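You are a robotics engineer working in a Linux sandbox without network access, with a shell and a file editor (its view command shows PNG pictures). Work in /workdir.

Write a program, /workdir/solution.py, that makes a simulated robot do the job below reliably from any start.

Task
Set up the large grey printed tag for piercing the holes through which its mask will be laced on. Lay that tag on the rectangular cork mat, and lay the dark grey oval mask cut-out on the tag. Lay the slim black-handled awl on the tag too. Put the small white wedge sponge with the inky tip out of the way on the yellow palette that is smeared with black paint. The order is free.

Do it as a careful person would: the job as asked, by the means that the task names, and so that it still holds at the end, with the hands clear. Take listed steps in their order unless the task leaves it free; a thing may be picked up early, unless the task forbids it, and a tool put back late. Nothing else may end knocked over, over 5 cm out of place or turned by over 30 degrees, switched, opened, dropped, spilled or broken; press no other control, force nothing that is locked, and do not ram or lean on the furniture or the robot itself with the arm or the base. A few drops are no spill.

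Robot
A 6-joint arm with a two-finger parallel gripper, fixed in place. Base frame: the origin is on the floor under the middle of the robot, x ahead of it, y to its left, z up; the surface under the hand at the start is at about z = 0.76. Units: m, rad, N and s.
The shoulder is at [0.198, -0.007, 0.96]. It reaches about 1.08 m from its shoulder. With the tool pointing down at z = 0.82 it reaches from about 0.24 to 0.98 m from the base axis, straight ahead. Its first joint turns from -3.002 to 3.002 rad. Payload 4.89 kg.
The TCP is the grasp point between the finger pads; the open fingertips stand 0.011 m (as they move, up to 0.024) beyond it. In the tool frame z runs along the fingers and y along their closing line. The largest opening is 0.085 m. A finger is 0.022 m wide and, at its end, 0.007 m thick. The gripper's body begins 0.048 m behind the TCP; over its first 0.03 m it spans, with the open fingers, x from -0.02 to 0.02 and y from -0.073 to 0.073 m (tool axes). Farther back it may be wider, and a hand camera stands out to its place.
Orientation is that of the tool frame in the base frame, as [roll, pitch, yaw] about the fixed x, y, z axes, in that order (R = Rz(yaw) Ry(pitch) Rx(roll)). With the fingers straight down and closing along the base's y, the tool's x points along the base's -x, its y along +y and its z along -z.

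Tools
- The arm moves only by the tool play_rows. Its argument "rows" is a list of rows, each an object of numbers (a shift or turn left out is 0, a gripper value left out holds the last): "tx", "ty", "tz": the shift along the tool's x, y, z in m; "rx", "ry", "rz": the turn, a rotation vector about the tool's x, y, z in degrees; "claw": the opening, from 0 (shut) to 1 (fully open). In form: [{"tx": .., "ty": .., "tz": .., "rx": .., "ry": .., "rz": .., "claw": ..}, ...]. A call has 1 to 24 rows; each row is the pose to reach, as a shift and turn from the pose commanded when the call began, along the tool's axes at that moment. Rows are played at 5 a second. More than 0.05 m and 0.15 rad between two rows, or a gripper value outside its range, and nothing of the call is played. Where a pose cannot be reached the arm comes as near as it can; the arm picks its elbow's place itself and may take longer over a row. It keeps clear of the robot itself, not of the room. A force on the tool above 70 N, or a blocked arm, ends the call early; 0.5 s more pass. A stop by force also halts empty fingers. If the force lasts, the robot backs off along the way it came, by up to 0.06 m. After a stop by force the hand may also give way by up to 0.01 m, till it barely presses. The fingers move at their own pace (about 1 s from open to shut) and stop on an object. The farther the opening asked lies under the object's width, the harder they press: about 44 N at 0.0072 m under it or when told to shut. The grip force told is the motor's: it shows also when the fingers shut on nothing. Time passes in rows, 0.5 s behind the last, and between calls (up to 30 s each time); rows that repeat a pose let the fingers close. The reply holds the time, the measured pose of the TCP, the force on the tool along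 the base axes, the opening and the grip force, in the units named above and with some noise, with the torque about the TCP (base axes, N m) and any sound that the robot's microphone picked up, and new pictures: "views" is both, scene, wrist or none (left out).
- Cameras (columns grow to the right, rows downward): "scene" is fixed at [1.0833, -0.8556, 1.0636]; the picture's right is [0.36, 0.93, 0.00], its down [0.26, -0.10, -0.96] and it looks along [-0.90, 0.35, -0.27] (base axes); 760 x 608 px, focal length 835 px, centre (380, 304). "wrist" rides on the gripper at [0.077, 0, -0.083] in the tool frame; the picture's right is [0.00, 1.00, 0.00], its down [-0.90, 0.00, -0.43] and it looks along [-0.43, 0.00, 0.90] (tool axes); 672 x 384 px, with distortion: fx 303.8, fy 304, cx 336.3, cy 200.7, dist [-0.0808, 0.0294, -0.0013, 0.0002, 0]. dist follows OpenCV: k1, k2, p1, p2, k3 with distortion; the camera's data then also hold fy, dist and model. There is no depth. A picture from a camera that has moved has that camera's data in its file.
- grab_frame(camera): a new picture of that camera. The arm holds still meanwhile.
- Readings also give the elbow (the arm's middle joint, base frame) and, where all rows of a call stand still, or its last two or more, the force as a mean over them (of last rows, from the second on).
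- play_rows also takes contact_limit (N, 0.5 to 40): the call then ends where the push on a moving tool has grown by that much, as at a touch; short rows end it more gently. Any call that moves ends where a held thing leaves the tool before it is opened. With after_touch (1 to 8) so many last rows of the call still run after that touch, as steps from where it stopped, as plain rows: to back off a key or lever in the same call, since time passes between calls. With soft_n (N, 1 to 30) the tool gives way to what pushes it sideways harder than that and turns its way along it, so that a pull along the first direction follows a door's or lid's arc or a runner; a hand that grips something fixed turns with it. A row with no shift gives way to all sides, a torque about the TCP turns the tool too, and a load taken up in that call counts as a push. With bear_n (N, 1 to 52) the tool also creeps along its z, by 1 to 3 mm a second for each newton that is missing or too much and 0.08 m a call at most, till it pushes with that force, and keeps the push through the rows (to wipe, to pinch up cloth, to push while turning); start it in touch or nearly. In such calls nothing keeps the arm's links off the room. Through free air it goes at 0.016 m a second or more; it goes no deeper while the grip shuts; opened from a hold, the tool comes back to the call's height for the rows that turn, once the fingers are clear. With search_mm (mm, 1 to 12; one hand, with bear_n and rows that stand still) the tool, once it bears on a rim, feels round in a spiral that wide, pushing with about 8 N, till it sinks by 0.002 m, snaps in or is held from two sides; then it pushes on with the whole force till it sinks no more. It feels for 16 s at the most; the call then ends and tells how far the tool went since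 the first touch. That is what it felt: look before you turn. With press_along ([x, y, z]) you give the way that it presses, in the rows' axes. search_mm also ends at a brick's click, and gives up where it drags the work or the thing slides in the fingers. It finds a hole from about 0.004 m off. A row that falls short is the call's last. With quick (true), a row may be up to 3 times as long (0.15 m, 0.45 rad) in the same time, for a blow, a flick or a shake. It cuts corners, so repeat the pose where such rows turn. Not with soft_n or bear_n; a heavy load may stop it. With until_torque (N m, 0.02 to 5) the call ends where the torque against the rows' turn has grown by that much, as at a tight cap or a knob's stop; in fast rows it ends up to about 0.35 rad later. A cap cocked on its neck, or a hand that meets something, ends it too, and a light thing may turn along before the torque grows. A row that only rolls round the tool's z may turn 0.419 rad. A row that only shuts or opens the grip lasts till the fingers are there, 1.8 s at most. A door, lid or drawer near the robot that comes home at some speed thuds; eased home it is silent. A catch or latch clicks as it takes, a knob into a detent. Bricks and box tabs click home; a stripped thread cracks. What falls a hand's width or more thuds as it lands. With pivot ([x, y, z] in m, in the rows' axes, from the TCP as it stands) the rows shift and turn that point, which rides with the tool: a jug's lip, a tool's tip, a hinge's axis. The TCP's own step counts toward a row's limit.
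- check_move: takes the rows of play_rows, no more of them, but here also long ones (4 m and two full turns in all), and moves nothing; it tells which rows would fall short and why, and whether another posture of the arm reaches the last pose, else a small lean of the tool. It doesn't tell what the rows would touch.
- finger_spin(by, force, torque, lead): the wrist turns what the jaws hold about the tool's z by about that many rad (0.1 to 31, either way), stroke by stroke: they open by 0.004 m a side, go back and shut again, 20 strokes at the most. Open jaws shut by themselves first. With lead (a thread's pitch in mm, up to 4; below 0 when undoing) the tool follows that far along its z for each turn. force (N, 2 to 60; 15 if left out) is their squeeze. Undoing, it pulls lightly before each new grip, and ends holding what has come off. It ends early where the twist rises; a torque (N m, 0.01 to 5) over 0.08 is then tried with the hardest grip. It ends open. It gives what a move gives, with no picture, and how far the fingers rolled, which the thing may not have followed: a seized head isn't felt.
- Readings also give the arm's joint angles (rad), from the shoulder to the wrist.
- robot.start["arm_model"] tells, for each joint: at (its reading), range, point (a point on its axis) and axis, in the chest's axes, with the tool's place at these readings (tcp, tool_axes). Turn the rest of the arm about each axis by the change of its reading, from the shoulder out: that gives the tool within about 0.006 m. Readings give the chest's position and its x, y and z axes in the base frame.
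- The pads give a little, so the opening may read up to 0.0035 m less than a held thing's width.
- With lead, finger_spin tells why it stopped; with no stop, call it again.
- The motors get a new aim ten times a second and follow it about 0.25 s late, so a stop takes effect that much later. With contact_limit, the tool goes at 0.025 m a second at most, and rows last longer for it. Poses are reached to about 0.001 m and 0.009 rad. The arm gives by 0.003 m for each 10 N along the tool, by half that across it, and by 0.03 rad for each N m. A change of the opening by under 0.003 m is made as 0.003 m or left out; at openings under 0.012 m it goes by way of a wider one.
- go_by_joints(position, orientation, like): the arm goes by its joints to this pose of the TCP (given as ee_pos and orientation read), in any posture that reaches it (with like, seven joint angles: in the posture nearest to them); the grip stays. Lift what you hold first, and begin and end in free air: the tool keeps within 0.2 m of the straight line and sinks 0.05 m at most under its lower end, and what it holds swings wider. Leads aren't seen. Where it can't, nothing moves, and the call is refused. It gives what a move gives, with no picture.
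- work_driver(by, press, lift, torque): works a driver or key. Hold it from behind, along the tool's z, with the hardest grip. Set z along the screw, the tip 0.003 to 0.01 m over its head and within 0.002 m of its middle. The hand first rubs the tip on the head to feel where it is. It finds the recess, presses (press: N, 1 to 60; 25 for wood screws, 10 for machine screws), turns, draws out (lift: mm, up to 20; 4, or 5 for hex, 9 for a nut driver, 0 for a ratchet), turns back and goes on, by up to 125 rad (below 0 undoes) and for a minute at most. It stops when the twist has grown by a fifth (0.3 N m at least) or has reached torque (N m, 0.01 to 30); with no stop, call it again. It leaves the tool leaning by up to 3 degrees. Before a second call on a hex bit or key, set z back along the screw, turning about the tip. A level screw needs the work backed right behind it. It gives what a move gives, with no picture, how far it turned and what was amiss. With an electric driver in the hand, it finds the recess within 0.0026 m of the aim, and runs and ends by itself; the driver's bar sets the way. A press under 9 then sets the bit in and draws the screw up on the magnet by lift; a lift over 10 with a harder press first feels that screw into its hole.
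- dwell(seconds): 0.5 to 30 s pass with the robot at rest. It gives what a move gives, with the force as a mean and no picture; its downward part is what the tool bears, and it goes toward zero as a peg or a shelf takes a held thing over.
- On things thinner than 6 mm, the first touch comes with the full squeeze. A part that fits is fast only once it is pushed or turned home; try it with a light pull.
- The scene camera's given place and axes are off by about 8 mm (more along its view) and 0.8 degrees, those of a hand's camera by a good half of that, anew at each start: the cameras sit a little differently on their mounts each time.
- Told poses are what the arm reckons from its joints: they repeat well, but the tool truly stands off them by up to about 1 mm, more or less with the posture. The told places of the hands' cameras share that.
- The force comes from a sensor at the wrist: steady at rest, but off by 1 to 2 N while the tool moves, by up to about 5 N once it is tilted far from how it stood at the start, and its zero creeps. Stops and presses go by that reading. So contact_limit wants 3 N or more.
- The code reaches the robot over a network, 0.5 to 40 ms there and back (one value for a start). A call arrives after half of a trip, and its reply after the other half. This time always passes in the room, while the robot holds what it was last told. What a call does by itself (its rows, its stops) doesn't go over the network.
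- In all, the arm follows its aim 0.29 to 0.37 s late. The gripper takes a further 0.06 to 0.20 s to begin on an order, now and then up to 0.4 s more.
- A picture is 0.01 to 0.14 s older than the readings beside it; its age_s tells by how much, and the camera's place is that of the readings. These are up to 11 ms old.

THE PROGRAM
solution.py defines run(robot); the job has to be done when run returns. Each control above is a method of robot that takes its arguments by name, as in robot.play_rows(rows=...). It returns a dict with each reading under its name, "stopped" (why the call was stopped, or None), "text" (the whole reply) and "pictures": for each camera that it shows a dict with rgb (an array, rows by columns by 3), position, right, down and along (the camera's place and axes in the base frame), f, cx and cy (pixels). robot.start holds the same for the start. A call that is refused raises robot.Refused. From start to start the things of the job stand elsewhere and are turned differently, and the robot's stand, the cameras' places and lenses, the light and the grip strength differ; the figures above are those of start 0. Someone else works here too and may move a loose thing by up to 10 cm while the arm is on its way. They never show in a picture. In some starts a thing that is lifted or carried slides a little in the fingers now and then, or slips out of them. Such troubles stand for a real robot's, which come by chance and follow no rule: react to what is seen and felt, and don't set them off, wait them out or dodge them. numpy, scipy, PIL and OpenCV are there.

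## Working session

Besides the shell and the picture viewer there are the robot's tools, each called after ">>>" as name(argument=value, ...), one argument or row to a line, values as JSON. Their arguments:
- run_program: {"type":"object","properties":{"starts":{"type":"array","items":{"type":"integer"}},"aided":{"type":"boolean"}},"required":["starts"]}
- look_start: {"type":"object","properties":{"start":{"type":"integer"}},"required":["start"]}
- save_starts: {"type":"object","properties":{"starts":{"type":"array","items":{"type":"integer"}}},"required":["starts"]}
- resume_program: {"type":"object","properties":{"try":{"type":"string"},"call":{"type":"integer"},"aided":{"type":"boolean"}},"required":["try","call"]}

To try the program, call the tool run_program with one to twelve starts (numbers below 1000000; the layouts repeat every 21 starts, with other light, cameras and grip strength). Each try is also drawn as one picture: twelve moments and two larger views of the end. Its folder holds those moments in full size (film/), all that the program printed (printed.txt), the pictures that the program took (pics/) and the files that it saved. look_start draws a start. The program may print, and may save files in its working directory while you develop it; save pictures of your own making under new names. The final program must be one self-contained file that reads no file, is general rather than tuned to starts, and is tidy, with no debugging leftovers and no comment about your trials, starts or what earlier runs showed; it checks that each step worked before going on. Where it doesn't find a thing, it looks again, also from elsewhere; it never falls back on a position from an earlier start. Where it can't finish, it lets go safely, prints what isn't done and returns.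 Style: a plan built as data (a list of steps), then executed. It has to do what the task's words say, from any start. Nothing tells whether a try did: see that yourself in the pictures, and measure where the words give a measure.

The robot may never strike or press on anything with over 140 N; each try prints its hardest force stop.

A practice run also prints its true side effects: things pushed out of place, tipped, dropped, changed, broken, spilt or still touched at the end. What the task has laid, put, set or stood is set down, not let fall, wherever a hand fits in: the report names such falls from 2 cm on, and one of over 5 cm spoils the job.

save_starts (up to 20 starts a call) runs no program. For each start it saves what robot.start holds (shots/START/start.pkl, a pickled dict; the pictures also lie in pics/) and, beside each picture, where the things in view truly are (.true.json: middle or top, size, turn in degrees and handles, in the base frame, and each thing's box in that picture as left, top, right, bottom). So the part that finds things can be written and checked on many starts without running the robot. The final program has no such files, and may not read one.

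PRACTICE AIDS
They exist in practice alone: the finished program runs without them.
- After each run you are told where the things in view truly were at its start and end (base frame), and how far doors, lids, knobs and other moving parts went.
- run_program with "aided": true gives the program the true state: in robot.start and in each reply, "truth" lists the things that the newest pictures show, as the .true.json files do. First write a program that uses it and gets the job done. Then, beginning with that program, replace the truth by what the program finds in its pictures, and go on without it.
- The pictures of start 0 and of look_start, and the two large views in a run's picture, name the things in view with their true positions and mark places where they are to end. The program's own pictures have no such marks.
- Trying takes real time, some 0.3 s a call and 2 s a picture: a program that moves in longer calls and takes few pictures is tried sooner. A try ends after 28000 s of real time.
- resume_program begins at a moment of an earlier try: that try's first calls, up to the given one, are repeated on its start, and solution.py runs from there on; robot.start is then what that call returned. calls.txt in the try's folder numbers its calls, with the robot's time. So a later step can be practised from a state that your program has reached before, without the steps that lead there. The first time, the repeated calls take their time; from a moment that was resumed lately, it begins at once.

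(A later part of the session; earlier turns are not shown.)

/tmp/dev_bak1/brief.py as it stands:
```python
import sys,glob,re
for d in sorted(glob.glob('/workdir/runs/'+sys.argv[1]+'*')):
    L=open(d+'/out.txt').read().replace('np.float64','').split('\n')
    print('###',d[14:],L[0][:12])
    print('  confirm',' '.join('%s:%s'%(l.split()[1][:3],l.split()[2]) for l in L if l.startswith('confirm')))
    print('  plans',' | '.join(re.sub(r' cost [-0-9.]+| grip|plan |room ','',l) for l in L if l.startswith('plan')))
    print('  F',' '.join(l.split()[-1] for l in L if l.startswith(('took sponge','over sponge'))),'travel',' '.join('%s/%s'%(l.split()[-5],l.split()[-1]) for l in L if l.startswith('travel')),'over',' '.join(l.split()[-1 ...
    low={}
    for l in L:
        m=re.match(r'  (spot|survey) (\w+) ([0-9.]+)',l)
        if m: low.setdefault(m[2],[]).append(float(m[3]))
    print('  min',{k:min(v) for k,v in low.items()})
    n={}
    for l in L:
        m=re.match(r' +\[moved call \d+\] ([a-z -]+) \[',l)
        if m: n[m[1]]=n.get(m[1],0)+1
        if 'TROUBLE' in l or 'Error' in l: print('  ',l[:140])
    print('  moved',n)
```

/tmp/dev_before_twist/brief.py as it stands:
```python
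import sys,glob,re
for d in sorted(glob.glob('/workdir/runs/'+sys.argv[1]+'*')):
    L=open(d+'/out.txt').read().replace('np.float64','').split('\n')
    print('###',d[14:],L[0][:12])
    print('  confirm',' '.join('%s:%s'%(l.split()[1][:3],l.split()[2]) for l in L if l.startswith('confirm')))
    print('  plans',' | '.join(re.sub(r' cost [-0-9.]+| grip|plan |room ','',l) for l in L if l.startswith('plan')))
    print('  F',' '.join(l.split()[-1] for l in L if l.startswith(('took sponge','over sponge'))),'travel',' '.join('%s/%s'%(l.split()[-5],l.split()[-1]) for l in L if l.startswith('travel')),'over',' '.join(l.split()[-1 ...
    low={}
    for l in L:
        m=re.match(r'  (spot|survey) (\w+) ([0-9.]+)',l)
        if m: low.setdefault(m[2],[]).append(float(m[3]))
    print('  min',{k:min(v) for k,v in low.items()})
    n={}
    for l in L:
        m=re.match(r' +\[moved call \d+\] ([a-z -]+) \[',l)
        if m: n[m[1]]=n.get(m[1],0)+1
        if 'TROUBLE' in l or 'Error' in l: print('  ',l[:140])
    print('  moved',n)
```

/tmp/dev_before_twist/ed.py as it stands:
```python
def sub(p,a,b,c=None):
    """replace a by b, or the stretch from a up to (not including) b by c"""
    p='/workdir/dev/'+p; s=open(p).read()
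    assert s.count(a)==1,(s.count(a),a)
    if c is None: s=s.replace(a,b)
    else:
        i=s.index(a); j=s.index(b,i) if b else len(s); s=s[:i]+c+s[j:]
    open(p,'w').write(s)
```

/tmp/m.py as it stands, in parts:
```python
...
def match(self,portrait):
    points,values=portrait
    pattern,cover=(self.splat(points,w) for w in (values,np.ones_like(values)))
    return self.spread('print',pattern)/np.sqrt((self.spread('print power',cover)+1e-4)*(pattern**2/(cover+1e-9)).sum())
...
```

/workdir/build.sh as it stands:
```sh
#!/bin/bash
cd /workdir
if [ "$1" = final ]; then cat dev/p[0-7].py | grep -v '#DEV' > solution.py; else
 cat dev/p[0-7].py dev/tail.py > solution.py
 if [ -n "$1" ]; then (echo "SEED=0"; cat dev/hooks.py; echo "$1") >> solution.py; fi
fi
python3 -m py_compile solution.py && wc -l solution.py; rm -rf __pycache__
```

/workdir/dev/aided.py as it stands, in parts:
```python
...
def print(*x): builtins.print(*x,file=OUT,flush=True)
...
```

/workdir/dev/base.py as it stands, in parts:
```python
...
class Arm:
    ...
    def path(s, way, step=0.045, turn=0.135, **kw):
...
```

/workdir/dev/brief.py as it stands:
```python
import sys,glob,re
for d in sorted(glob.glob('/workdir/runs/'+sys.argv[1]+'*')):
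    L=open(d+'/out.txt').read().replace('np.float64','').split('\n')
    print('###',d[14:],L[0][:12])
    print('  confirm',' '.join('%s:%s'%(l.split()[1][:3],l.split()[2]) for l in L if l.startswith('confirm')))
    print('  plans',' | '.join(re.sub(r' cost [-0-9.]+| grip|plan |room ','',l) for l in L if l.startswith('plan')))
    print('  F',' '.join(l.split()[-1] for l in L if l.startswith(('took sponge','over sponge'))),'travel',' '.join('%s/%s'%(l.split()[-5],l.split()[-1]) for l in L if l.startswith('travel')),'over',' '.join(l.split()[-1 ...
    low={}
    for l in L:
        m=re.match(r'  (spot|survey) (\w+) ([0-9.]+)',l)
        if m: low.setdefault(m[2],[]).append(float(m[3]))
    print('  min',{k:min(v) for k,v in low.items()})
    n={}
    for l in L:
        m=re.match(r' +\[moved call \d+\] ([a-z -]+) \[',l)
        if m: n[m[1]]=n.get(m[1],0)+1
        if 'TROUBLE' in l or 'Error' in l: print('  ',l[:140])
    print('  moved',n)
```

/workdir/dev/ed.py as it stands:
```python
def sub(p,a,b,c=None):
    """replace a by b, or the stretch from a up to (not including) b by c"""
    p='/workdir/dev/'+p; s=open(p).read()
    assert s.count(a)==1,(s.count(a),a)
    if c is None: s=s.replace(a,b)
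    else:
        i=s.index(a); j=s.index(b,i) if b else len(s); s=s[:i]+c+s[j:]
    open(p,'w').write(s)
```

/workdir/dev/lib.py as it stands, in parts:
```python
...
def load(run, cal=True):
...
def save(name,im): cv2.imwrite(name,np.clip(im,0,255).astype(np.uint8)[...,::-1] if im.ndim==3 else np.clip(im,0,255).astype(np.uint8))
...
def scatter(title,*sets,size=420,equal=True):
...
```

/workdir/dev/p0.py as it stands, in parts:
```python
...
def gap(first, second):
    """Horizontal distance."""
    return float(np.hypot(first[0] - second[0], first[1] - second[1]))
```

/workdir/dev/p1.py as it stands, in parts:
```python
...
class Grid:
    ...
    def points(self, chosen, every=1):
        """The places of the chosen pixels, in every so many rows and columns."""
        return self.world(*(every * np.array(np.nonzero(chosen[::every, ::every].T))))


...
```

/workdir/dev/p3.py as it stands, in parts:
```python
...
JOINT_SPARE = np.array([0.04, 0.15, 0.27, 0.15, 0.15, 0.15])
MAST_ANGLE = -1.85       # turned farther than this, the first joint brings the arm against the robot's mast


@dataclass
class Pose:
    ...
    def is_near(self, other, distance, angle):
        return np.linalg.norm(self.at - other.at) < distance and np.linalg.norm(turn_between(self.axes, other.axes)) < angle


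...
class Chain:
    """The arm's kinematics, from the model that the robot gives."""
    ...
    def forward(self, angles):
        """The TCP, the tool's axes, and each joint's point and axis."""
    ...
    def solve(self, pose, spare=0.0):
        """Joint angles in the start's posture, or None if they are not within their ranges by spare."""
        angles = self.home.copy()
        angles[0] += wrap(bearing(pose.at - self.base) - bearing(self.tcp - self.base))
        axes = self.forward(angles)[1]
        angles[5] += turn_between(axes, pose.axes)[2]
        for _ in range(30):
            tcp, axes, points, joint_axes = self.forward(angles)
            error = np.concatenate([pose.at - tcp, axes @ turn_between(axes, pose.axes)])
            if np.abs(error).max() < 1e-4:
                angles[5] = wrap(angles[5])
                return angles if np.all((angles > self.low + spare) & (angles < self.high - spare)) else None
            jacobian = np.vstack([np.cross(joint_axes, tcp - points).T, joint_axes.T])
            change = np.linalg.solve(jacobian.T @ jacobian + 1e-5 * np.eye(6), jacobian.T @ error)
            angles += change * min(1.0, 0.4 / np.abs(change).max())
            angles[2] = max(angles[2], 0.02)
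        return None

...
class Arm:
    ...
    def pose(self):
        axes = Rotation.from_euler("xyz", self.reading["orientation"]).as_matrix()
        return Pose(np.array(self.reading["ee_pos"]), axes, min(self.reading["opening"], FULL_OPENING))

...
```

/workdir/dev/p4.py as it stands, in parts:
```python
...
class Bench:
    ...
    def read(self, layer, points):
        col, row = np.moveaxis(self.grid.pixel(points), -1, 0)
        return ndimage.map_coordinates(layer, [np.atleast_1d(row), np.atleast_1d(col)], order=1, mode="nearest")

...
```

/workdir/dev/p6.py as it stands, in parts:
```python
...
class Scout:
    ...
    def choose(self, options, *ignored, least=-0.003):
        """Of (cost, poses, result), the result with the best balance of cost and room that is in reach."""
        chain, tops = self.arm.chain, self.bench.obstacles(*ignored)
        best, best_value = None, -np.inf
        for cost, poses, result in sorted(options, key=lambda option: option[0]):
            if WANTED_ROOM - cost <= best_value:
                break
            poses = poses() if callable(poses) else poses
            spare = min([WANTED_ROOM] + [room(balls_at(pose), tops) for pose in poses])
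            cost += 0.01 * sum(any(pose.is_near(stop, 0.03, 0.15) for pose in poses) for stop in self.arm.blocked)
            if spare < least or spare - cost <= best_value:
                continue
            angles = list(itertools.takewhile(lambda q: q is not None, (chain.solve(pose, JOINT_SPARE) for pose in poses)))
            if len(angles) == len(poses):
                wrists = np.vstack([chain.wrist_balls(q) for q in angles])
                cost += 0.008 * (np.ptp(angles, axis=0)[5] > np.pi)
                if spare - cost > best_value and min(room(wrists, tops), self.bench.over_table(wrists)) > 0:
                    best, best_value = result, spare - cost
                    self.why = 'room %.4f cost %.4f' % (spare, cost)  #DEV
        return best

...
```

```bash
cd /workdir; cat > /tmp/a.py <<'EOF'
exec(open('/workdir/dev/lib.py').read())
st,out=pickle.load(open('/workdir/runs/033_start137/probe.pkl','rb')); c=Chain(st)
import re
ok=[];bad=[]
for qs,t in out:
    P=c.forward(qs[-1])[2]; m=re.match(r'would fall short: row ([0-9, ]+)',t)
    if P[3,2]>0.88:
        (bad if m and '16' in m[1] else ok).append(qs[-1])
        if m and '16' in m[1]: print(np.round(qs[-1],2),t[17:110])
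ok=np.array(ok);bad=np.array(bad)
save('/tmp/a.png',np.hstack([scatter('q%d q%d'%(i,j),(ok[:,[i,j]],(0,0,255)),(bad[:,[i,j]],(255,0,0)),size=420,equal=False) for i,j in ((3,4),(4,5),(2,3))]))
EOF
python3 /tmp/a.py | head -40
```

```text
[-1.47  0.47  2.32  2.    2.09 -2.03]  row 16 (row 16: the arm would meet the robot's body; short by 0.022 m and 0.087 rad; no clea
[-1.62  0.45  2.45  2.05  2.12  1.14]  row 13, 14, 15, 16 (row 13: the arm would meet the robot's body; short by 0.012 m and 0.052 
[-1.78  0.35  2.49  2.02  2.04  1.17]  row 13, 14, 15, 16 (row 13: the arm would meet the robot's body; short by 0.019 m and 0.105 
[-1.36  0.38  2.44  1.98  1.8   1.37]  row 15, 16 (row 15: the arm would meet the robot's body; short by 0.016 m and 0.122 rad; no 
[-1.56  0.35  2.46  1.98  1.92  1.26]  row 12, 13, 14, 15, 16 (row 12: the arm would meet the robot's body; short by 0.006 m and 0.
[-1.31  0.44  2.37  1.88  1.91 -1.82]  row 15, 16 (row 15: the arm would meet the robot's body; short by 0.018 m and 0.07 rad; no c
[-1.68  0.3   2.53  2.02  2.13 -2.04]  row 15, 16 (row 15: the arm would meet the robot's body; short by 0.024 m and 0.087 rad; no 
[-1.38  0.36  2.52  2.07  2.21 -2.09]  row 14, 15, 16 (row 14: the arm would meet the robot's body; short by 0.011 m and 0.035 rad;
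[-1.57  0.33  2.51  2.03  1.8  -1.79]  row 14, 15, 16 (row 14: the arm would meet the robot's body; short by 0.014 m and 0.035 rad;
[-1.21  0.42  2.47  2.03  2.08  1.18]  row 13, 14, 15, 16 (row 13: the arm would meet the robot's body; short by 0.005 m and 0.017 
[-1.19  0.46  2.31  2.    2.14 -2.07]  row 15, 16 (row 15: the arm would meet the robot's body; short by 0.012 m and 0.052 rad; no 
[-1.23  0.45  2.41  2.1   2.22 -2.14]  row 14, 15, 16 (row 14: the arm would meet the robot's body; short by 0.021 m and 0.087 rad;
[-1.81  0.44  2.41  1.88  1.66 -1.63]  row 14, 15, 16 (row 14: the arm would meet the robot's body; short by 0.01 m and 0.035 rad; 
[-0.96  0.41  2.51  2.25  2.23 -2.23]  row 15, 16 (row 15: the arm would meet the robot's body; short by 0.012 m and 0.07 rad; no c
```

```bash
cd /workdir; python3 - <<'EOF'
import sys; sys.path.insert(0,'/workdir/dev')
from ed import sub
sub('p3.py','''against the robot's mast
''','''against the robot's mast
PLATE_REACH, PLATE_DEPTH = 0.3, 0.085    # a wrist this near and this far under the shoulder meets the base plate
''')
sub('p3.py','''                return angles if np.all((angles > self.low + spare) & (angles < self.high - spare)) else None
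''','''                in_range = np.all((angles > self.low + spare) & (angles < self.high - spare))
                on_plate = gap(points[3], self.base) < PLATE_REACH and points[3, 2] < points[0, 2] - PLATE_DEPTH
                return angles if in_range and not on_plate else None
''')
sub('p3.py','"""Joint angles in the start\'s posture, or None if they are not within their ranges by spare."""','"""Joint angles in the start\'s posture that are within their ranges by spare, or None."""')
sub('p6.py','''            cost += 0.01 * sum(any(pose.is_near(stop, 0.03, 0.15) for pose in poses) for stop in self.arm.blocked)
            if spare < least or spare - cost <= best_value:
''','''            stops = sum(any(pose.is_near(stop, 0.05, 0.15) for pose in poses) for stop in self.arm.blocked)
            cost += 0.01 * stops
            if spare < least or stops > 2 or spare - cost <= best_value:
''')
EOF
./build.sh "RESUME=137"
```

```text
1698 solution.py
```

>>> resume_program(
  try="026_start137",
  call=233,
  aided=true,
)

```text
start 137: the program ran to its end; ended at 1086 s after 169 calls; force stops 0; side effects: none; picture: runs/034_start137/film.png
truly, at the start (base frame, m): printed tag middle [0.526, -0.552, 0.761], turned -137.0 degrees; cork piercing mat top [0.771, -0.65, 0.768], turned -135.0 degrees; mask cut-out middle [0.53, -0.7, 0.804], turned -135.0 degrees; awl middle [0.287, -0.574, 0.767], turned -116.0 degrees; wedge sponge middle [0.336, -0.623, 0.767]; paint palette middle [0.406, -0.796, 0.765], turned -135.0 degrees; painted sheet middle [0.644, -0.319, 0.76], its own corners [[0.623, -0.2, 0.76], [0.524, -0.299, 0.76], [0.664, -0.439, 0.761], [0.763, -0.34, 0.76]], 100% lying open; rubber stamp middle [0.884, -0.106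, 0.799], turned -45.0 degrees; leaf stencil middle [0.626, -0.401, 0.761], its own corners [[0.636, -0.268, 0.761], [0.519, -0.32, 0.761], [0.615, -0.535, 0.76], [0.732, -0.482, 0.761]], 100% lying open; gel plate middle [0.842, -0.247, 0.766], turned -135.0 degrees; elastic offcut middle [0.713, -0.402, 0.761]; small glue bottle middle [0.745, -0.403, 0.768], turned -66.0 degrees
truly, at the end (base frame, m): printed tag middle [0.774, -0.655, 0.769], turned -43.0 degrees; cork piercing mat top [0.771, -0.651, 0.768], turned -135.0 degrees; mask cut-out middle [0.79, -0.665, 0.77], turned -33.0 degrees; awl middle [0.748, -0.644, 0.776], turned -133.0 degrees; wedge sponge middle [0.401, -0.787, 0.775]; paint palette middle [0.407, -0.796, 0.765], turned -135.0 degrees; coffee mug middle [0.329, -0.747, 0.81], turned -127.0 degrees; plastic spatula middle [0.346, -0.801, 0.764], turned -135.0 degrees; plastic cup middle [0.289, -0.856, 0.797], turned -135.0 degrees; plastic card middle [0.399, -0.823, 0.767], turned -135.0 degrees; rinse jar middle [0.351, -0.894, 0.813], turned -135.0 degrees; long eyelash yarn middle [0.444, -0.768, 0.761]; cord offcut middle [0.445, -0.736, 0.761]; short eyelash yarn middle [0.433, -0.664, 0.761]; computer mouse middle [0.212, -0.796, 0.773], turned -135.0 degrees; thread spool middle [0.528, -0.698, 0.782], turned -135.0 degrees
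truly, parts that move: rubber roller turns from 0 (shut) to 360 (open) degrees: -0 at the start, -0 to -0 on the way, -0 at the end; punch lever turns from 0 (shut) to 24 (open) degrees: -0 at the start, -0 to -0 on the way, -0 at the end; binder clip handle turns from 0 (shut) to 32 (open) degrees: -0 at the start, -0 to -0 on the way, -0 at the end
```

```bash
cd /workdir; grep -v "  pic\|push F\|spot awl\|spot tag" runs/034_start137/out.txt | cut -c1-150 | sed -n 14,80p; ./build.sh "DROP={'mask':(0.02,0.9)}; SEED=1"
```

```text
overhang tag -0.0055
== lay the mask on the tag  t=739.2
  spot mask 0.99 [ 0.2071 -0.5436  0.7603] -11 err 1mm
slide cost 3.0 effort 3.0 to [ 0.346 -0.406] twist -60 stretches 2 F 6.0
confirm mask 0.96
     [moved call 62] mask cut-out [ 0.207 -0.543  0.761] -> [ 0.268 -0.482  0.761] -126.0 0
  spot mask 1.00 [ 0.267  -0.4812  0.7603] -37 err 1mm
  spot mask 1.00 [ 0.2673 -0.4818  0.7623] -37 err 1mm
slide cost 0.1 effort 0.1 to [ 0.26  -0.476] twist 0 stretches 1 F 3.5
confirm mask 0.97
     [moved call 77] mask cut-out [ 0.268 -0.482  0.761] -> [ 0.263 -0.478  0.761] -123.0 0
  spot mask 1.00 [ 0.2627 -0.4776  0.7603] -33 err 1mm
slide cost 2.6 effort 1.6 to [ 0.348 -0.404] twist 0 stretches 2 F 6.0
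confirm mask 0.92
     [moved call 90] mask cut-out [ 0.263 -0.478  0.761] -> [ 0.32  -0.474  0.761] -122.0 0
  spot mask 0.93 [ 0.3198 -0.4743  0.7603] -32 err 0mm
  spot mask 0.89 [ 0.3197 -0.4735  0.7613] -32 err 1mm
slide cost 0.5 effort 0.5 to [ 0.376 -0.385] twist 0 stretches 1 F 6.0
confirm mask 0.98
     [moved call 105] mask cut-out [ 0.32  -0.474  0.761] -> [ 0.371 -0.396  0.761] -120.0 0
  spot mask 1.00 [ 0.3707 -0.3962  0.7603] -31 err 0mm
  spot mask 1.00 [ 0.3703 -0.3962  0.7613] -30 err 1mm
slide cost 0.1 effort 0.1 to [ 0.362 -0.391] twist 0 stretches 1 F 3.5
confirm mask 0.96
  spot mask 1.00 [ 0.3684 -0.3936  0.7603] -30 err 1mm
  spot mask 1.00 [ 0.3685 -0.3943  0.7613] -31 err 1mm
slide cost 0.0 effort 0.0 to [ 0.364 -0.392] twist 0 stretches 1 F 3.5
confirm mask 0.95
     [moved call 131] mask cut-out [ 0.371 -0.396  0.761] -> [ 0.367 -0.394  0.761] -119.0 0
  spot mask 0.99 [ 0.3666 -0.3932  0.7603] -29 err 1mm
plan mask room 0.0140 cost 0.0140 bite 601 -0.025 -1 lay -43
confirm mask 0.91
took mask 0.0007 31.8
travel [ 0.753 -0.668  0.832] lift 0.00 aside 0.00 room 0.027
over mask 0.0007 31.9
     [moved call 139] mask cut-out [ 0.367 -0.394  0.761] -> [ 0.787 -0.665  0.811] -40.0 42
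confirm tag 0.92
touch dz -0.0005 [2.2, 1.3, 3.2]
     [moved call 147] mask cut-out [ 0.787 -0.665  0.811] -> [ 0.79  -0.665  0.77 ] -33.0 0
  spot mask 0.86 [ 0.789  -0.6657  0.7693] 57 err 1mm
overhang mask -0.0095
== lay the awl on the tag  t=1005.2
plan awl room 0.0140 cost 0.0045 grip cost 0.0024
confirm awl 0.87
took awl 0.0139 38.6
travel [ 0.753 -0.635  0.822] lift 0.00 aside 0.04 room 0.022
over awl 0.0139 38.9
     [moved call 159] awl [ 0.252 -0.623  0.767] -> [ 0.748 -0.643  0.801] -133.0 8
confirm tag 0.66
touch dz 0.0008 [0.4, 0.5, 1.4]
     [moved call 167] awl [ 0.748 -0.643  0.801] -> [ 0.748 -0.644  0.776] -133.0 9
overhang awl -0.0132
== lay the sponge on the palette  t=1069.2
  spot palette 0.73 [ 0.4075 -0.7958  0.7603] 2 err 1mm
  spot sponge 0.81 [ 0.4091 -0.7877  0.7693] -177 err 8mm
overhang sponge -0.0231
== lay the tag on the mat  t=1085.5
  spot mat 0.80 [ 0.7711 -0.6502  0.7603] 45 err 1mm
overhang tag -0.0055
== lay the mask on the tag  t=1085.5
  spot mask 0.86 [ 0.7898 -0.6649  0.7693] 57 err 0mm
overhang mask -0.0095
== lay the awl on the tag  t=1085.5
overhang awl -0.0132
1698 solution.py
```

>>> run_program(
  starts=[146,147,148,149,150,151],
  aided=true,
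)

```text
start 146: the program ran to its end; ended at 457 s after 163 calls; force stops 0; side effects: none; picture: runs/035_start146/film.png
truly, at the start (base frame, m): printed tag middle [0.42, -0.446, 0.761], turned -137.0 degrees; cork piercing mat top [0.665, -0.544, 0.768], turned -135.0 degrees; mask cut-out middle [0.424, -0.594, 0.804], turned -135.0 degrees; awl middle [0.221, -0.393, 0.767], turned -68.0 degrees; wedge sponge middle [0.23, -0.517, 0.767]; paint palette middle [0.3, -0.69, 0.765], turned -135.0 degrees; leaf stencil middle [0.52, -0.295, 0.761], its own corners [[0.53, -0.162, 0.761], [0.413, -0.214, 0.761], [0.509, -0.429, 0.76], [0.626, -0.376, 0.761]], 100% lying open; painted sheet middle [0.537, -0.213, 0.76], its own corners [[0.517, -0.094, 0.76], [0.418, -0.193, 0.76], [0.558, -0.333, 0.761], [0.657, -0.234, 0.76]], 100% lying open; elastic offcut middle [0.607, -0.296, 0.761]; brick stencil middle [0.598, -0.374, 0.76], its own corners [[0.597, -0.299, 0.76], [0.546, -0.32, 0.76], [0.598, -0.448, 0.76], [0.649, -0.427, 0.76]], 100% lying open; lid middle [0.648, -0.383, 0.818], turned 15.0 degrees; small glue bottle middle [0.639, -0.297, 0.768], turned -66.0 degrees; medium jar middle [0.648, -0.383, 0.79], turned 15.0 degrees; shallow paint pot middle [0.645, -0.335, 0.768], turned -135.0 degrees; short eyelash yarn middle [0.327, -0.558, 0.761]; thread spool middle [0.424, -0.594, 0.782], turned -135.0 degrees
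truly, at the end (base frame, m): printed tag middle [0.667, -0.548, 0.769], turned -44.0 degrees; cork piercing mat top [0.665, -0.545, 0.768], turned -135.0 degrees; mask cut-out middle [0.669, -0.538, 0.77], turned -55.0 degrees; awl middle [0.697, -0.563, 0.776], turned 47.0 degrees; wedge sponge middle [0.294, -0.681, 0.775]; paint palette middle [0.3, -0.69, 0.765], turned -135.0 degrees; coffee mug middle [0.223, -0.641, 0.81], turned -127.0 degrees; plastic spatula middle [0.239, -0.695, 0.764], turned -135.0 degrees; plastic cup middle [0.183, -0.75, 0.797], turned -135.0 degrees; rinse jar middle [0.245, -0.788, 0.813], turned -135.0 degrees; plastic card middle [0.292, -0.717, 0.767], turned -135.0 degrees; long eyelash yarn middle [0.338, -0.662, 0.761]; cord offcut middle [0.339, -0.63, 0.761]; short eyelash yarn middle [0.327, -0.558, 0.761]; computer mouse middle [0.106, -0.69, 0.773], turned -135.0 degrees; thread spool middle [0.422, -0.592, 0.782], turned -135.0 degrees
truly, parts that move: rubber roller turns from 0 (shut) to 360 (open) degrees: -0 at the start, -0 to -0 on the way, -0 at the end; punch pin slides from 0 (shut) to 6 (open) mm: -0 at the start, -0 to -0 on the way, -0 at the end; punch lever turns from 0 (shut) to 24 (open) degrees: -0 at the start, -0 to -0 on the way, -0 at the end; binder clip handle turns from 0 (shut) to 32 (open) degrees: -0 at the start, -0 to -0 on the way, -0 at the end

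start 147: the program ran to its end; ended at 611 s after 232 calls; force stops 0; side effects: none; picture: runs/035_start147/film.png
truly, at the start (base frame, m): printed tag middle [0.42, -0.517, 0.761], turned -137.0 degrees; cork piercing mat top [0.665, -0.615, 0.768], turned -135.0 degrees; mask cut-out middle [0.424, -0.665, 0.804], turned -135.0 degrees; awl middle [0.159, -0.488, 0.767], turned 4.0 degrees; wedge sponge middle [0.23, -0.588, 0.767]; paint palette middle [0.3, -0.761, 0.765], turned -135.0 degrees; leaf stencil middle [0.52, -0.366, 0.761], its own corners [[0.53, -0.233, 0.761], [0.413, -0.285, 0.761], [0.509, -0.499, 0.76], [0.626, -0.447, 0.761]], 100% lying open; short eyelash yarn middle [0.327, -0.628, 0.761]; painted sheet middle [0.537, -0.284, 0.76], its own corners [[0.517, -0.165, 0.76], [0.418, -0.264, 0.76], [0.558, -0.404, 0.761], [0.657, -0.305, 0.76]], 100% lying open; thread spool middle [0.424, -0.665, 0.782], turned -135.0 degrees; brick stencil middle [0.598, -0.444, 0.76], its own corners [[0.597, -0.37, 0.76], [0.546, -0.391, 0.76], [0.598, -0.519, 0.76], [0.649, -0.498, 0.76]], 100% lying open; elastic offcut middle [0.607, -0.367, 0.761]; coffee mug middle [0.223, -0.712, 0.81], turned -127.0 degrees; lid middle [0.648, -0.454, 0.818], turned 15.0 degrees; cord offcut middle [0.339, -0.701, 0.761]; small glue bottle middle [0.639, -0.368, 0.768], turned -66.0 degrees
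truly, at the end (base frame, m): printed tag middle [0.668, -0.618, 0.769], turned -44.0 degrees; cork piercing mat top [0.665, -0.616, 0.768], turned -135.0 degrees; mask cut-out middle [0.686, -0.624, 0.77], turned -30.0 degrees; awl middle [0.655, -0.592, 0.776], turned 47.0 degrees; wedge sponge middle [0.3, -0.753, 0.775]; paint palette middle [0.3, -0.761, 0.765], turned -135.0 degrees; coffee mug middle [0.223, -0.712, 0.81], turned -127.0 degrees; plastic spatula middle [0.238, -0.765, 0.764], turned -135.0 degrees; plastic cup middle [0.183, -0.821, 0.797], turned -135.0 degrees; rinse jar middle [0.245, -0.859, 0.813], turned -135.0 degrees; plastic card middle [0.292, -0.788, 0.767], turned -135.0 degrees; long eyelash yarn middle [0.338, -0.733, 0.761]; cord offcut middle [0.339, -0.701, 0.761]; short eyelash yarn middle [0.327, -0.628, 0.761]; computer mouse middle [0.106, -0.76, 0.773], turned -135.0 degrees; thread spool middle [0.422, -0.662, 0.782], turned -135.0 degrees
truly, parts that move: rubber roller turns from 0 (shut) to 360 (open) degrees: -0 at the start, -0 to -0 on the way, -0 at the end; punch lever turns from 0 (shut) to 24 (open) degrees: -0 at the start, -0 to -0 on the way, -0 at the end; punch pin slides from 0 (shut) to 6 (open) mm: -0 at the start, -0 to -0 on the way, -0 at the end

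start 148: the program ran to its end; ended at 755 s after 290 calls; force stops 0; side effects: none; picture: runs/035_start148/film.png
truly, at the start (base frame, m): printed tag middle [0.42, -0.517, 0.761], turned -137.0 degrees; cork piercing mat top [0.665, -0.615, 0.768], turned -135.0 degrees; mask cut-out middle [0.424, -0.665, 0.804], turned -135.0 degrees; awl middle [0.177, -0.501, 0.767], turned -168.0 degrees; wedge sponge middle [0.23, -0.588, 0.767]; paint palette middle [0.3, -0.761, 0.765], turned -135.0 degrees; leaf stencil middle [0.52, -0.366, 0.761], its own corners [[0.53, -0.233, 0.761], [0.413, -0.285, 0.761], [0.509, -0.499, 0.76], [0.626, -0.447, 0.761]], 100% lying open; painted sheet middle [0.537, -0.284, 0.76], its own corners [[0.517, -0.165, 0.76], [0.418, -0.264, 0.76], [0.558, -0.404, 0.761], [0.657, -0.305, 0.76]], 100% lying open; short eyelash yarn middle [0.327, -0.628, 0.761]; brick stencil middle [0.598, -0.444, 0.76], its own corners [[0.597, -0.37, 0.76], [0.546, -0.391, 0.76], [0.598, -0.519, 0.76], [0.649, -0.498, 0.76]], 100% lying open; lid middle [0.648, -0.454, 0.818], turned 15.0 degrees; thread spool middle [0.424, -0.665, 0.782], turned -135.0 degrees; small glue bottle middle [0.639, -0.368, 0.768], turned -66.0 degrees; medium jar middle [0.648, -0.454, 0.79], turned 15.0 degrees; shallow paint pot middle [0.645, -0.405, 0.768], turned -135.0 degrees; coffee mug middle [0.223, -0.712, 0.81], turned -127.0 degrees
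truly, at the end (base frame, m): printed tag middle [0.666, -0.621, 0.769], turned -44.0 degrees; cork piercing mat top [0.665, -0.616, 0.768], turned -135.0 degrees; mask cut-out middle [0.676, -0.638, 0.77], turned 149.0 degrees; awl middle [0.652, -0.595, 0.776], turned 46.0 degrees; wedge sponge middle [0.302, -0.752, 0.775]; paint palette middle [0.3, -0.761, 0.765], turned -135.0 degrees; coffee mug middle [0.223, -0.712, 0.81], turned -127.0 degrees; plastic spatula middle [0.238, -0.765, 0.764], turned -134.0 degrees; plastic cup middle [0.183, -0.821, 0.797], turned -135.0 degrees; plastic card middle [0.292, -0.788, 0.767], turned -135.0 degrees; rinse jar middle [0.245, -0.859, 0.813], turned -135.0 degrees; long eyelash yarn middle [0.338, -0.733, 0.761]; cord offcut middle [0.339, -0.701, 0.761]; short eyelash yarn middle [0.327, -0.628, 0.761]; computer mouse middle [0.106, -0.76, 0.773], turned -135.0 degrees; thread spool middle [0.423, -0.663, 0.782], turned -135.0 degrees
truly, parts that move: rubber roller turns from 0 (shut) to 360 (open) degrees: -0 at the start, -0 to -0 on the way, -0 at the end; punch pin slides from 0 (shut) to 6 (open) mm: -0 at the start, -0 to -0 on the way, -0 at the end; punch lever turns from 0 (shut) to 24 (open) degrees: -0 at the start, -0 to -0 on the way, -0 at the end; binder clip handle turns from 0 (shut) to 32 (open) degrees: -0 at the start, -0 to -0 on the way, -0 at the end

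start 149: the program ran to its end; ended at 746 s after 287 calls; force stops 0; side effects: none; picture: runs/035_start149/film.png
truly, at the start (base frame, m): printed tag middle [0.49, -0.517, 0.761], turned -137.0 degrees; cork piercing mat top [0.735, -0.615, 0.768], turned -135.0 degrees; mask cut-out middle [0.495, -0.665, 0.804], turned -135.0 degrees; awl middle [0.27, -0.519, 0.767], turned 65.0 degrees; wedge sponge middle [0.301, -0.588, 0.767]; paint palette middle [0.371, -0.761, 0.765], turned -135.0 degrees; painted sheet middle [0.608, -0.284, 0.76], its own corners [[0.588, -0.165, 0.76], [0.489, -0.264, 0.76], [0.629, -0.404, 0.761], [0.728, -0.305, 0.76]], 100% lying open; leaf stencil middle [0.59, -0.366, 0.761], its own corners [[0.6, -0.233, 0.761], [0.484, -0.285, 0.761], [0.58, -0.499, 0.76], [0.697, -0.447, 0.761]], 100% lying open; small glue bottle middle [0.709, -0.368, 0.768], turned -66.0 degrees; lid middle [0.718, -0.454, 0.818], turned 15.0 degrees; brick stencil middle [0.668, -0.444, 0.76], its own corners [[0.668, -0.37, 0.76], [0.617, -0.391, 0.76], [0.669, -0.519, 0.76], [0.72, -0.498, 0.76]], 100% lying open; shallow paint pot middle [0.716, -0.405, 0.768], turned -135.0 degrees; medium jar middle [0.718, -0.454, 0.79], turned 15.0 degrees; gel plate middle [0.806, -0.212, 0.766], turned -135.0 degrees
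truly, at the end (base frame, m): printed tag middle [0.738, -0.618, 0.769], turned -45.0 degrees; cork piercing mat top [0.735, -0.616, 0.768], turned -135.0 degrees; mask cut-out middle [0.754, -0.63, 0.77], turned -39.0 degrees; awl middle [0.726, -0.593, 0.776], turned 45.0 degrees; wedge sponge middle [0.373, -0.752, 0.775]; paint palette middle [0.371, -0.761, 0.765], turned -135.0 degrees; coffee mug middle [0.293, -0.712, 0.81], turned -127.0 degrees; plastic spatula middle [0.309, -0.765, 0.764], turned -135.0 degrees; plastic cup middle [0.253, -0.821, 0.797], turned -135.0 degrees; rinse jar middle [0.315, -0.859, 0.813], turned -135.0 degrees; plastic card middle [0.363, -0.788, 0.767], turned -135.0 degrees; long eyelash yarn middle [0.408, -0.733, 0.761]; cord offcut middle [0.41, -0.701, 0.761]; short eyelash yarn middle [0.398, -0.628, 0.761]; computer mouse middle [0.176, -0.76, 0.773], turned -135.0 degrees; thread spool middle [0.493, -0.663, 0.782], turned -135.0 degrees
truly, parts that move: rubber roller turns from 0 (shut) to 360 (open) degrees: -0 at the start, -0 to -0 on the way, -0 at the end; punch pin slides from 0 (shut) to 6 (open) mm: -0 at the start, -0 to -0 on the way, -0 at the end; punch lever turns from 0 (shut) to 24 (open) degrees: -0 at the start, -0 to -0 on the way, -0 at the end; binder clip handle turns from 0 (shut) to 32 (open) degrees: -0 at the start, -0 to -0 on the way, -0 at the end

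start 150: the program ran to its end; ended at 781 s after 293 calls; force stops 0; side effects: none; picture: runs/035_start150/film.png
truly, at the start (base frame, m): printed tag middle [0.42, -0.517, 0.761], turned -137.0 degrees; cork piercing mat top [0.665, -0.615, 0.768], turned -135.0 degrees; mask cut-out middle [0.424, -0.665, 0.804], turned -135.0 degrees; awl middle [0.161, -0.486, 0.767], turned 72.0 degrees; wedge sponge middle [0.23, -0.588, 0.767]; paint palette middle [0.3, -0.761, 0.765], turned -135.0 degrees; leaf stencil middle [0.52, -0.366, 0.761], its own corners [[0.53, -0.233, 0.761], [0.413, -0.285, 0.761], [0.509, -0.499, 0.76], [0.626, -0.447, 0.761]], 100% lying open; painted sheet middle [0.537, -0.284, 0.76], its own corners [[0.517, -0.165, 0.76], [0.418, -0.264, 0.76], [0.558, -0.404, 0.761], [0.657, -0.305, 0.76]], 100% lying open; brick stencil middle [0.598, -0.444, 0.76], its own corners [[0.597, -0.37, 0.76], [0.546, -0.391, 0.76], [0.598, -0.519, 0.76], [0.649, -0.498, 0.76]], 100% lying open; elastic offcut middle [0.607, -0.367, 0.761]; lid middle [0.648, -0.454, 0.818], turned 15.0 degrees; short eyelash yarn middle [0.327, -0.628, 0.761]; small glue bottle middle [0.639, -0.368, 0.768], turned -66.0 degrees; medium jar middle [0.648, -0.454, 0.79], turned 15.0 degrees; thread spool middle [0.424, -0.665, 0.782], turned -135.0 degrees; shallow paint pot middle [0.645, -0.405, 0.768], turned -135.0 degrees
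truly, at the end (base frame, m): printed tag middle [0.669, -0.617, 0.769], turned -45.0 degrees; cork piercing mat top [0.665, -0.616, 0.768], turned -135.0 degrees; mask cut-out middle [0.684, -0.628, 0.77], turned -39.0 degrees; awl middle [0.659, -0.589, 0.776], turned 45.0 degrees; wedge sponge middle [0.304, -0.751, 0.775]; paint palette middle [0.3, -0.761, 0.765], turned -135.0 degrees; coffee mug middle [0.223, -0.712, 0.81], turned -127.0 degrees; plastic spatula middle [0.238, -0.765, 0.764], turned -135.0 degrees; plastic cup middle [0.183, -0.821, 0.797], turned -135.0 degrees; rinse jar middle [0.245, -0.859, 0.813], turned -135.0 degrees; plastic card middle [0.292, -0.788, 0.767], turned -135.0 degrees; long eyelash yarn middle [0.338, -0.733, 0.761]; cord offcut middle [0.339, -0.701, 0.761]; short eyelash yarn middle [0.327, -0.628, 0.761]; computer mouse middle [0.106, -0.76, 0.773], turned -135.0 degrees; thread spool middle [0.421, -0.662, 0.782], turned -135.0 degrees
truly, parts that move: rubber roller turns from 0 (shut) to 360 (open) degrees: -0 at the start, -0 to -0 on the way, -0 at the end; punch pin slides from 0 (shut) to 6 (open) mm: -0 at the start, -0 to -0 on the way, -0 at the end; punch lever turns from 0 (shut) to 24 (open) degrees: -0 at the start, -0 to -0 on the way, -0 at the end

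start 151: the program ran to its end; ended at 413 s after 150 calls; force stops 0; side effects: none; picture: runs/035_start151/film.png
truly, at the start (base frame, m): printed tag middle [0.42, -0.517, 0.761], turned -137.0 degrees; cork piercing mat top [0.665, -0.615, 0.768], turned -135.0 degrees; mask cut-out middle [0.424, -0.665, 0.804], turned -135.0 degrees; awl middle [0.151, -0.5, 0.767], turned -118.0 degrees; wedge sponge middle [0.23, -0.588, 0.767]; paint palette middle [0.3, -0.761, 0.765], turned -135.0 degrees; short eyelash yarn middle [0.327, -0.628, 0.761]; thread spool middle [0.424, -0.665, 0.782], turned -135.0 degrees; coffee mug middle [0.223, -0.712, 0.81], turned -127.0 degrees; cord offcut middle [0.339, -0.701, 0.761]; punch pin middle [0.514, -0.698, 0.787], slid to -0.0 (shut 0.0, open 0.006); long eyelash yarn middle [0.338, -0.733, 0.761]; punch lever middle [0.55, -0.733, 0.826], turned to -0.0 degrees (shut 0.0, open 24.0); leaf stencil middle [0.52, -0.366, 0.761], its own corners [[0.53, -0.233, 0.761], [0.413, -0.285, 0.761], [0.509, -0.499, 0.76], [0.626, -0.447, 0.761]], 100% lying open; lid middle [0.648, -0.454, 0.818], turned 15.0 degrees; lever punch middle [0.543, -0.727, 0.782], turned -135.0 degrees
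truly, at the end (base frame, m): printed tag middle [0.666, -0.622, 0.769], turned -44.0 degrees; cork piercing mat top [0.665, -0.616, 0.768], turned -135.0 degrees; mask cut-out middle [0.616, -0.657, 0.77], turned 167.0 degrees; awl middle [0.682, -0.648, 0.776], turned -133.0 degrees; wedge sponge middle [0.301, -0.751, 0.775]; paint palette middle [0.3, -0.761, 0.765], turned -135.0 degrees; coffee mug middle [0.223, -0.712, 0.81], turned -127.0 degrees; plastic spatula middle [0.238, -0.765, 0.764], turned -134.0 degrees; plastic cup middle [0.183, -0.821, 0.797], turned -135.0 degrees; rinse jar middle [0.245, -0.859, 0.813], turned -135.0 degrees; plastic card middle [0.292, -0.788, 0.767], turned -135.0 degrees; long eyelash yarn middle [0.338, -0.733, 0.761]; cord offcut middle [0.339, -0.701, 0.761]; short eyelash yarn middle [0.327, -0.628, 0.761]; computer mouse middle [0.106, -0.76, 0.773], turned -135.0 degrees; thread spool middle [0.422, -0.662, 0.782], turned -135.0 degrees
truly, parts that move: punch pin slides from 0 (shut) to 6 (open) mm: -0 at the start, -0 to -0 on the way, -0 at the end; punch lever turns from 0 (shut) to 24 (open) degrees: -0 at the start, -0 to -0 on the way, -0 at the end; rubber roller turns from 0 (shut) to 360 (open) degrees: -0 at the start, -0 to -0 on the way, -0 at the end; binder clip handle turns from 0 (shut) to 32 (open) degrees: -0 at the start, -0 to -0 on the way, -0 at the end
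```

```bash
cd /workdir; for s in 146 147 148 149 150 151; do echo "### $s"; sed -n '/TEST drop/,/== lay the awl/p' runs/035_start$s/out.txt | grep -v "  pic\|push F\|spot awl\|spot tag\|spot mask\|confirm\|survey\|^travel\|^over \|^took\|^touch" | cut -c1-130 | sed 's/mask cut-out//; s/     \[moved call/ [/'; done; python3 dev/brief.py 035 | grep "min\|plans" | cut -c1-200
```

```text
### 146
TEST drop at 0.88
TROUBLE test: the held thing left the tool
 [ 140]  [ 0.424 -0.594  0.804] -> [ 0.669 -0.538  0.77 ] -55.0 0
overhang mask -0.0232
== lay the awl on the tag  t=383.7
### 147
TEST drop at 0.59
TROUBLE test: the held thing left the tool
 [ 128]  [ 0.424 -0.665  0.804] -> [ 0.557 -0.59   0.761] -168.0 0
slide cost 3.6 effort 3.6 to [ 0.275 -0.344] twist 40 stretches 3 F 6.0
 [ 145]  [ 0.557 -0.59   0.761] -> [ 0.475 -0.517  0.761] -155.0 0
slide cost 2.3 effort 2.3 to [ 0.347 -0.3  ] twist 0 stretches 2 F 6.0
 [ 158]  [ 0.475 -0.517  0.761] -> [ 0.418 -0.421  0.761] -156.0 0
slide cost 1.7 effort 1.7 to [ 0.347 -0.3  ] twist 0 stretches 2 F 6.0
 [ 171]  [ 0.418 -0.421  0.761] -> [ 0.392 -0.377  0.761] -156.0 0
slide cost 1.4 effort 1.4 to [ 0.347 -0.3  ] twist 0 stretches 1 F 6.0
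 [ 184]  [ 0.392 -0.377  0.761] -> [ 0.353 -0.311  0.761] -155.0 0
slide cost 1.1 effort 1.1 to [ 0.347 -0.3  ] twist 0 stretches 1 F 6.0
 [ 197]  [ 0.353 -0.311  0.761] -> [ 0.349 -0.302  0.761] -155.0 0
plan mask room 0.0140 cost 0.0237 bite 610 -0.019 1 lay 2
 [ 206]  [ 0.349 -0.302  0.761] -> [ 0.686 -0.623  0.814] -48.0 42
 [ 213]  [ 0.686 -0.623  0.814] -> [ 0.686 -0.624  0.77 ] -30.0 0
overhang mask -0.0098
== lay the awl on the tag  t=543.4
### 148
TEST drop at 0.41
TROUBLE test: the held thing left the tool
 [ 148]  [ 0.424 -0.665  0.804] -> [ 0.509 -0.601  0.761] -163.0 0
slide cost 3.4 effort 3.4 to [ 0.345 -0.303] twist -40 stretches 3 F 6.0
 [ 164]  [ 0.509 -0.601  0.761] -> [ 0.46  -0.513  0.761] -174.0 0
slide cost 2.6 effort 2.6 to [ 0.345 -0.303] twist 20 stretches 2 F 6.0
 [ 179]  [ 0.46  -0.513  0.761] -> [ 0.409 -0.418  0.761] -165.0 0
slide cost 2.4 effort 2.4 to [ 0.323 -0.315] twist -40 stretches 2 F 6.0
 [ 192]  [ 0.409 -0.418  0.761] -> [ 0.372 -0.377  0.761] 178.0 0
slide cost 1.7 effort 1.7 to [ 0.345 -0.303] twist -20 stretches 1 F 6.0
 [ 205]  [ 0.372 -0.377  0.761] -> [ 0.347 -0.313  0.761] 161.0 0
slide cost 0.1 effort 0.1 to [ 0.352 -0.298] twist 0 stretches 1 F 3.5
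 [ 216]  [ 0.347 -0.313  0.761] -> [ 0.35  -0.304  0.761] 160.0 0
slide cost 0.0 effort 0.0 to [ 0.353 -0.3  ] twist 0 stretches 1 F 3.5
slide cost 0.0 effort 0.0 to [ 0.347 -0.303] twist 0 stretches 1 F 6.0
plan mask room 0.0140 cost 0.0134 bite 251 -0.013 -1 lay -134
TROUBLE stopped in row 12: the force on the tool changed by as much as was asked; the commanded pose now lies on the row's line, a
 [ 251]  [ 0.35  -0.304  0.761] -> [ 0.346 -0.307  0.761] 161.0 0
plan mask room 0.0140 cost 0.0142 bite 251 -0.017 1 lay -119
 [ 262]  [ 0.346 -0.307  0.761] -> [ 0.671 -0.638  0.816] 150.0 42
 [ 269]  [ 0.671 -0.638  0.816] -> [ 0.676 -0.638  0.77 ] 149.0 0
overhang mask -0.0107
== lay the awl on the tag  t=680.9
### 149
TEST drop at 0.34
TROUBLE test: the held thing left the tool
 [ 158]  [ 0.495 -0.665  0.804] -> [ 0.556 -0.615  0.761] -112.0 0
slide cost 2.7 effort 2.7 to [ 0.375 -0.325] twist 0 stretches 3 F 6.0
 [ 176]  [ 0.556 -0.615  0.761] -> [ 0.501 -0.53   0.761] -113.0 0
slide cost 2.2 effort 2.2 to [ 0.375 -0.325] twist 0 stretches 2 F 6.0
 [ 191]  [ 0.501 -0.53   0.761] -> [ 0.444 -0.438  0.761] -112.0 0
slide cost 1.7 effort 1.7 to [ 0.375 -0.325] twist 0 stretches 2 F 6.0
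 [ 206]  [ 0.444 -0.438  0.761] -> [ 0.415 -0.389  0.761] -112.0 0
slide cost 1.4 effort 1.4 to [ 0.375 -0.325] twist 0 stretches 1 F 6.0
 [ 219]  [ 0.415 -0.389  0.761] -> [ 0.376 -0.33   0.761] -114.0 0
slide cost 0.0 effort 0.0 to [ 0.378 -0.325] twist 0 stretches 1 F 6.0
 [ 230]  [ 0.376 -0.33   0.761] -> [ 0.377 -0.325  0.761] -114.0 0
plan mask room 0.0140 cost 0.0137 bite 606 -0.019 -1 lay -45
TROUBLE stopped in row 12: the force on the tool changed by as much as was asked; the commanded pose now lies on the row's line, a
 [ 239]  [ 0.377 -0.325  0.761] -> [ 0.375 -0.33   0.761] -106.0 0
slide cost 1.4 effort 1.4 to [ 0.375 -0.325] twist -20 stretches 1 F 6.0
 [ 252]  [ 0.375 -0.33   0.761] -> [ 0.375 -0.325  0.761] -120.0 0
plan mask room 0.0140 cost 0.0237 bite 600 -0.019 -1 lay -45
 [ 260]  [ 0.375 -0.325  0.761] -> [ 0.754 -0.629  0.808] -44.0 42
 [ 268]  [ 0.754 -0.629  0.808] -> [ 0.754 -0.63   0.77 ] -39.0 0
overhang mask -0.0087
== lay the awl on the tag  t=681.3
### 150
TEST drop at 0.38
TROUBLE test: the held thing left the tool
 [ 128]  [ 0.424 -0.665  0.804] -> [ 0.492 -0.607  0.761] -162.0 0
 [ 128] thread spool [ 0.424 -0.665  0.782] -> [ 0.421 -0.662  0.782] -135.0 0
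slide cost 2.6 effort 1.7 to [ 0.382 -0.28 ] twist 0 stretches 3 F 6.0
 [ 144]  [ 0.492 -0.607  0.761] -> [ 0.459 -0.507  0.761] -160.0 0
slide cost 1.5 effort 1.2 to [ 0.377 -0.283] twist 0 stretches 2 F 3.5
 [ 159]  [ 0.459 -0.507  0.761] -> [ 0.429 -0.398  0.761] 179.0 0
slide cost 2.0 effort 2.0 to [ 0.346 -0.304] twist -20 stretches 1 F 6.0
 [ 172]  [ 0.429 -0.398  0.761] -> [ 0.36  -0.326  0.761] 163.0 0
slide cost 2.2 effort 2.2 to [ 0.326 -0.314] twist 60 stretches 2 F 6.0
 [ 187]  [ 0.36  -0.326  0.761] -> [ 0.343 -0.321  0.761] -173.0 0
slide cost 1.4 effort 1.4 to [ 0.346 -0.304] twist 20 stretches 1 F 6.0
 [ 198]  [ 0.343 -0.321  0.761] -> [ 0.344 -0.306  0.761] -158.0 0
slide cost 0.0 effort 0.0 to [ 0.344 -0.302] twist 0 stretches 1 F 3.5
slide cost 0.0 effort 0.0 to [ 0.344 -0.302] twist 0 stretches 1 F 3.5
plan mask room 0.0140 cost 0.0246 bite 606 -0.019 -1 lay -30
TROUBLE stopped in row 12: the force on the tool changed by as much as was asked; the commanded pose now lies on the row's line, a
 [ 231]  [ 0.344 -0.306  0.761] -> [ 0.34  -0.309  0.761] -153.0 0
slide cost 1.7 effort 1.7 to [ 0.346 -0.304] twist 40 stretches 1 F 6.0
slide cost 1.7 effort 1.7 to [ 0.346 -0.304] twist 40 stretches 1 F 6.0
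 [ 257]  [ 0.34  -0.309  0.761] -> [ 0.344 -0.3    0.761] -139.0 0
plan mask room 0.0140 cost 0.0140 bite 581 -0.025 -1 lay -45
 [ 265]  [ 0.344 -0.3    0.761] -> [ 0.684 -0.628  0.811] -45.0 42
 [ 273]  [ 0.684 -0.628  0.811] -> [ 0.684 -0.628  0.77 ] -39.0 0
overhang mask -0.0096
== lay the awl on the tag  t=709.2
### 151
TEST drop at 0.81
TROUBLE test: the held thing left the tool
 [ 126]  [ 0.424 -0.665  0.804] -> [ 0.616 -0.657  0.77 ] 167.0 0
overhang mask -0.0066
== lay the awl on the tag  t=335.7
  plans sponge 0.0132 | awl 0.0140 | tag 0.0140 bite 225 -0.049 -1 lay -45 | mask 0.0115 bite 315 0 1 lay 46 | awl 0.0140
  min {'mat': 0.8, 'palette': 0.61, 'tag': 0.76, 'mask': 0.86, 'awl': 0.63, 'sponge': 0.62}
  plans sponge 0.0140 | tag 0.0140 bite 223 -0.049 -1 lay -45 | mask 0.0120 bite 315 0 1 lay -118 | mask 0.0140 bite 610 -0.019 1 lay 2 | awl 0.0140
  min {'mat': 0.77, 'palette': 0.51, 'tag': 0.75, 'mask': 0.87, 'awl': 0.66, 'sponge': 0.54}
  plans sponge 0.0140 | awl 0.0140 | tag 0.0140 bite 223 -0.049 -1 lay -45 | mask 0.0117 bite 315 0 1 lay -119 | mask 0.0140 bite 251 -0.013 -1 lay -134 | mask 0.0140 bite 251 -0.017 1 lay -119 | awl 
  min {'mat': 0.79, 'palette': 0.54, 'tag': 0.78, 'mask': 0.87, 'awl': 0.68, 'sponge': 0.57}
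  plans sponge 0.0140 | awl 0.0140 | tag 0.0140 bite 226 -0.049 -1 lay -45 | mask 0.0127 bite 315 0 1 lay 31 | mask 0.0140 bite 606 -0.019 -1 lay -45 | mask 0.0140 bite 600 -0.019 -1 lay -45 | awl 0.0
  min {'mat': 0.83, 'palette': 0.5, 'tag': 0.74, 'mask': 0.82, 'awl': 0.67, 'sponge': 0.61}
  plans sponge 0.0138 | tag 0.0140 bite 223 -0.049 -1 lay -45 | mask 0.0118 bite 315 0 -1 lay -134 | mask 0.0140 bite 606 -0.019 -1 lay -30 | mask 0.0140 bite 581 -0.025 -1 lay -45 | awl 0.0140
  min {'mat': 0.81, 'palette': 0.55, 'tag': 0.76, 'mask': 0.7, 'awl': 0.66, 'sponge': 0.62}
  plans sponge 0.0140 | tag 0.0140 bite 223 -0.049 -1 lay -45 | mask 0.0119 bite 315 0 1 lay -118 | awl 0.0140
  min {'mat': 0.79, 'palette': 0.63, 'tag': 0.73, 'mask': 0.87, 'awl': 0.63, 'sponge': 0.59}
```

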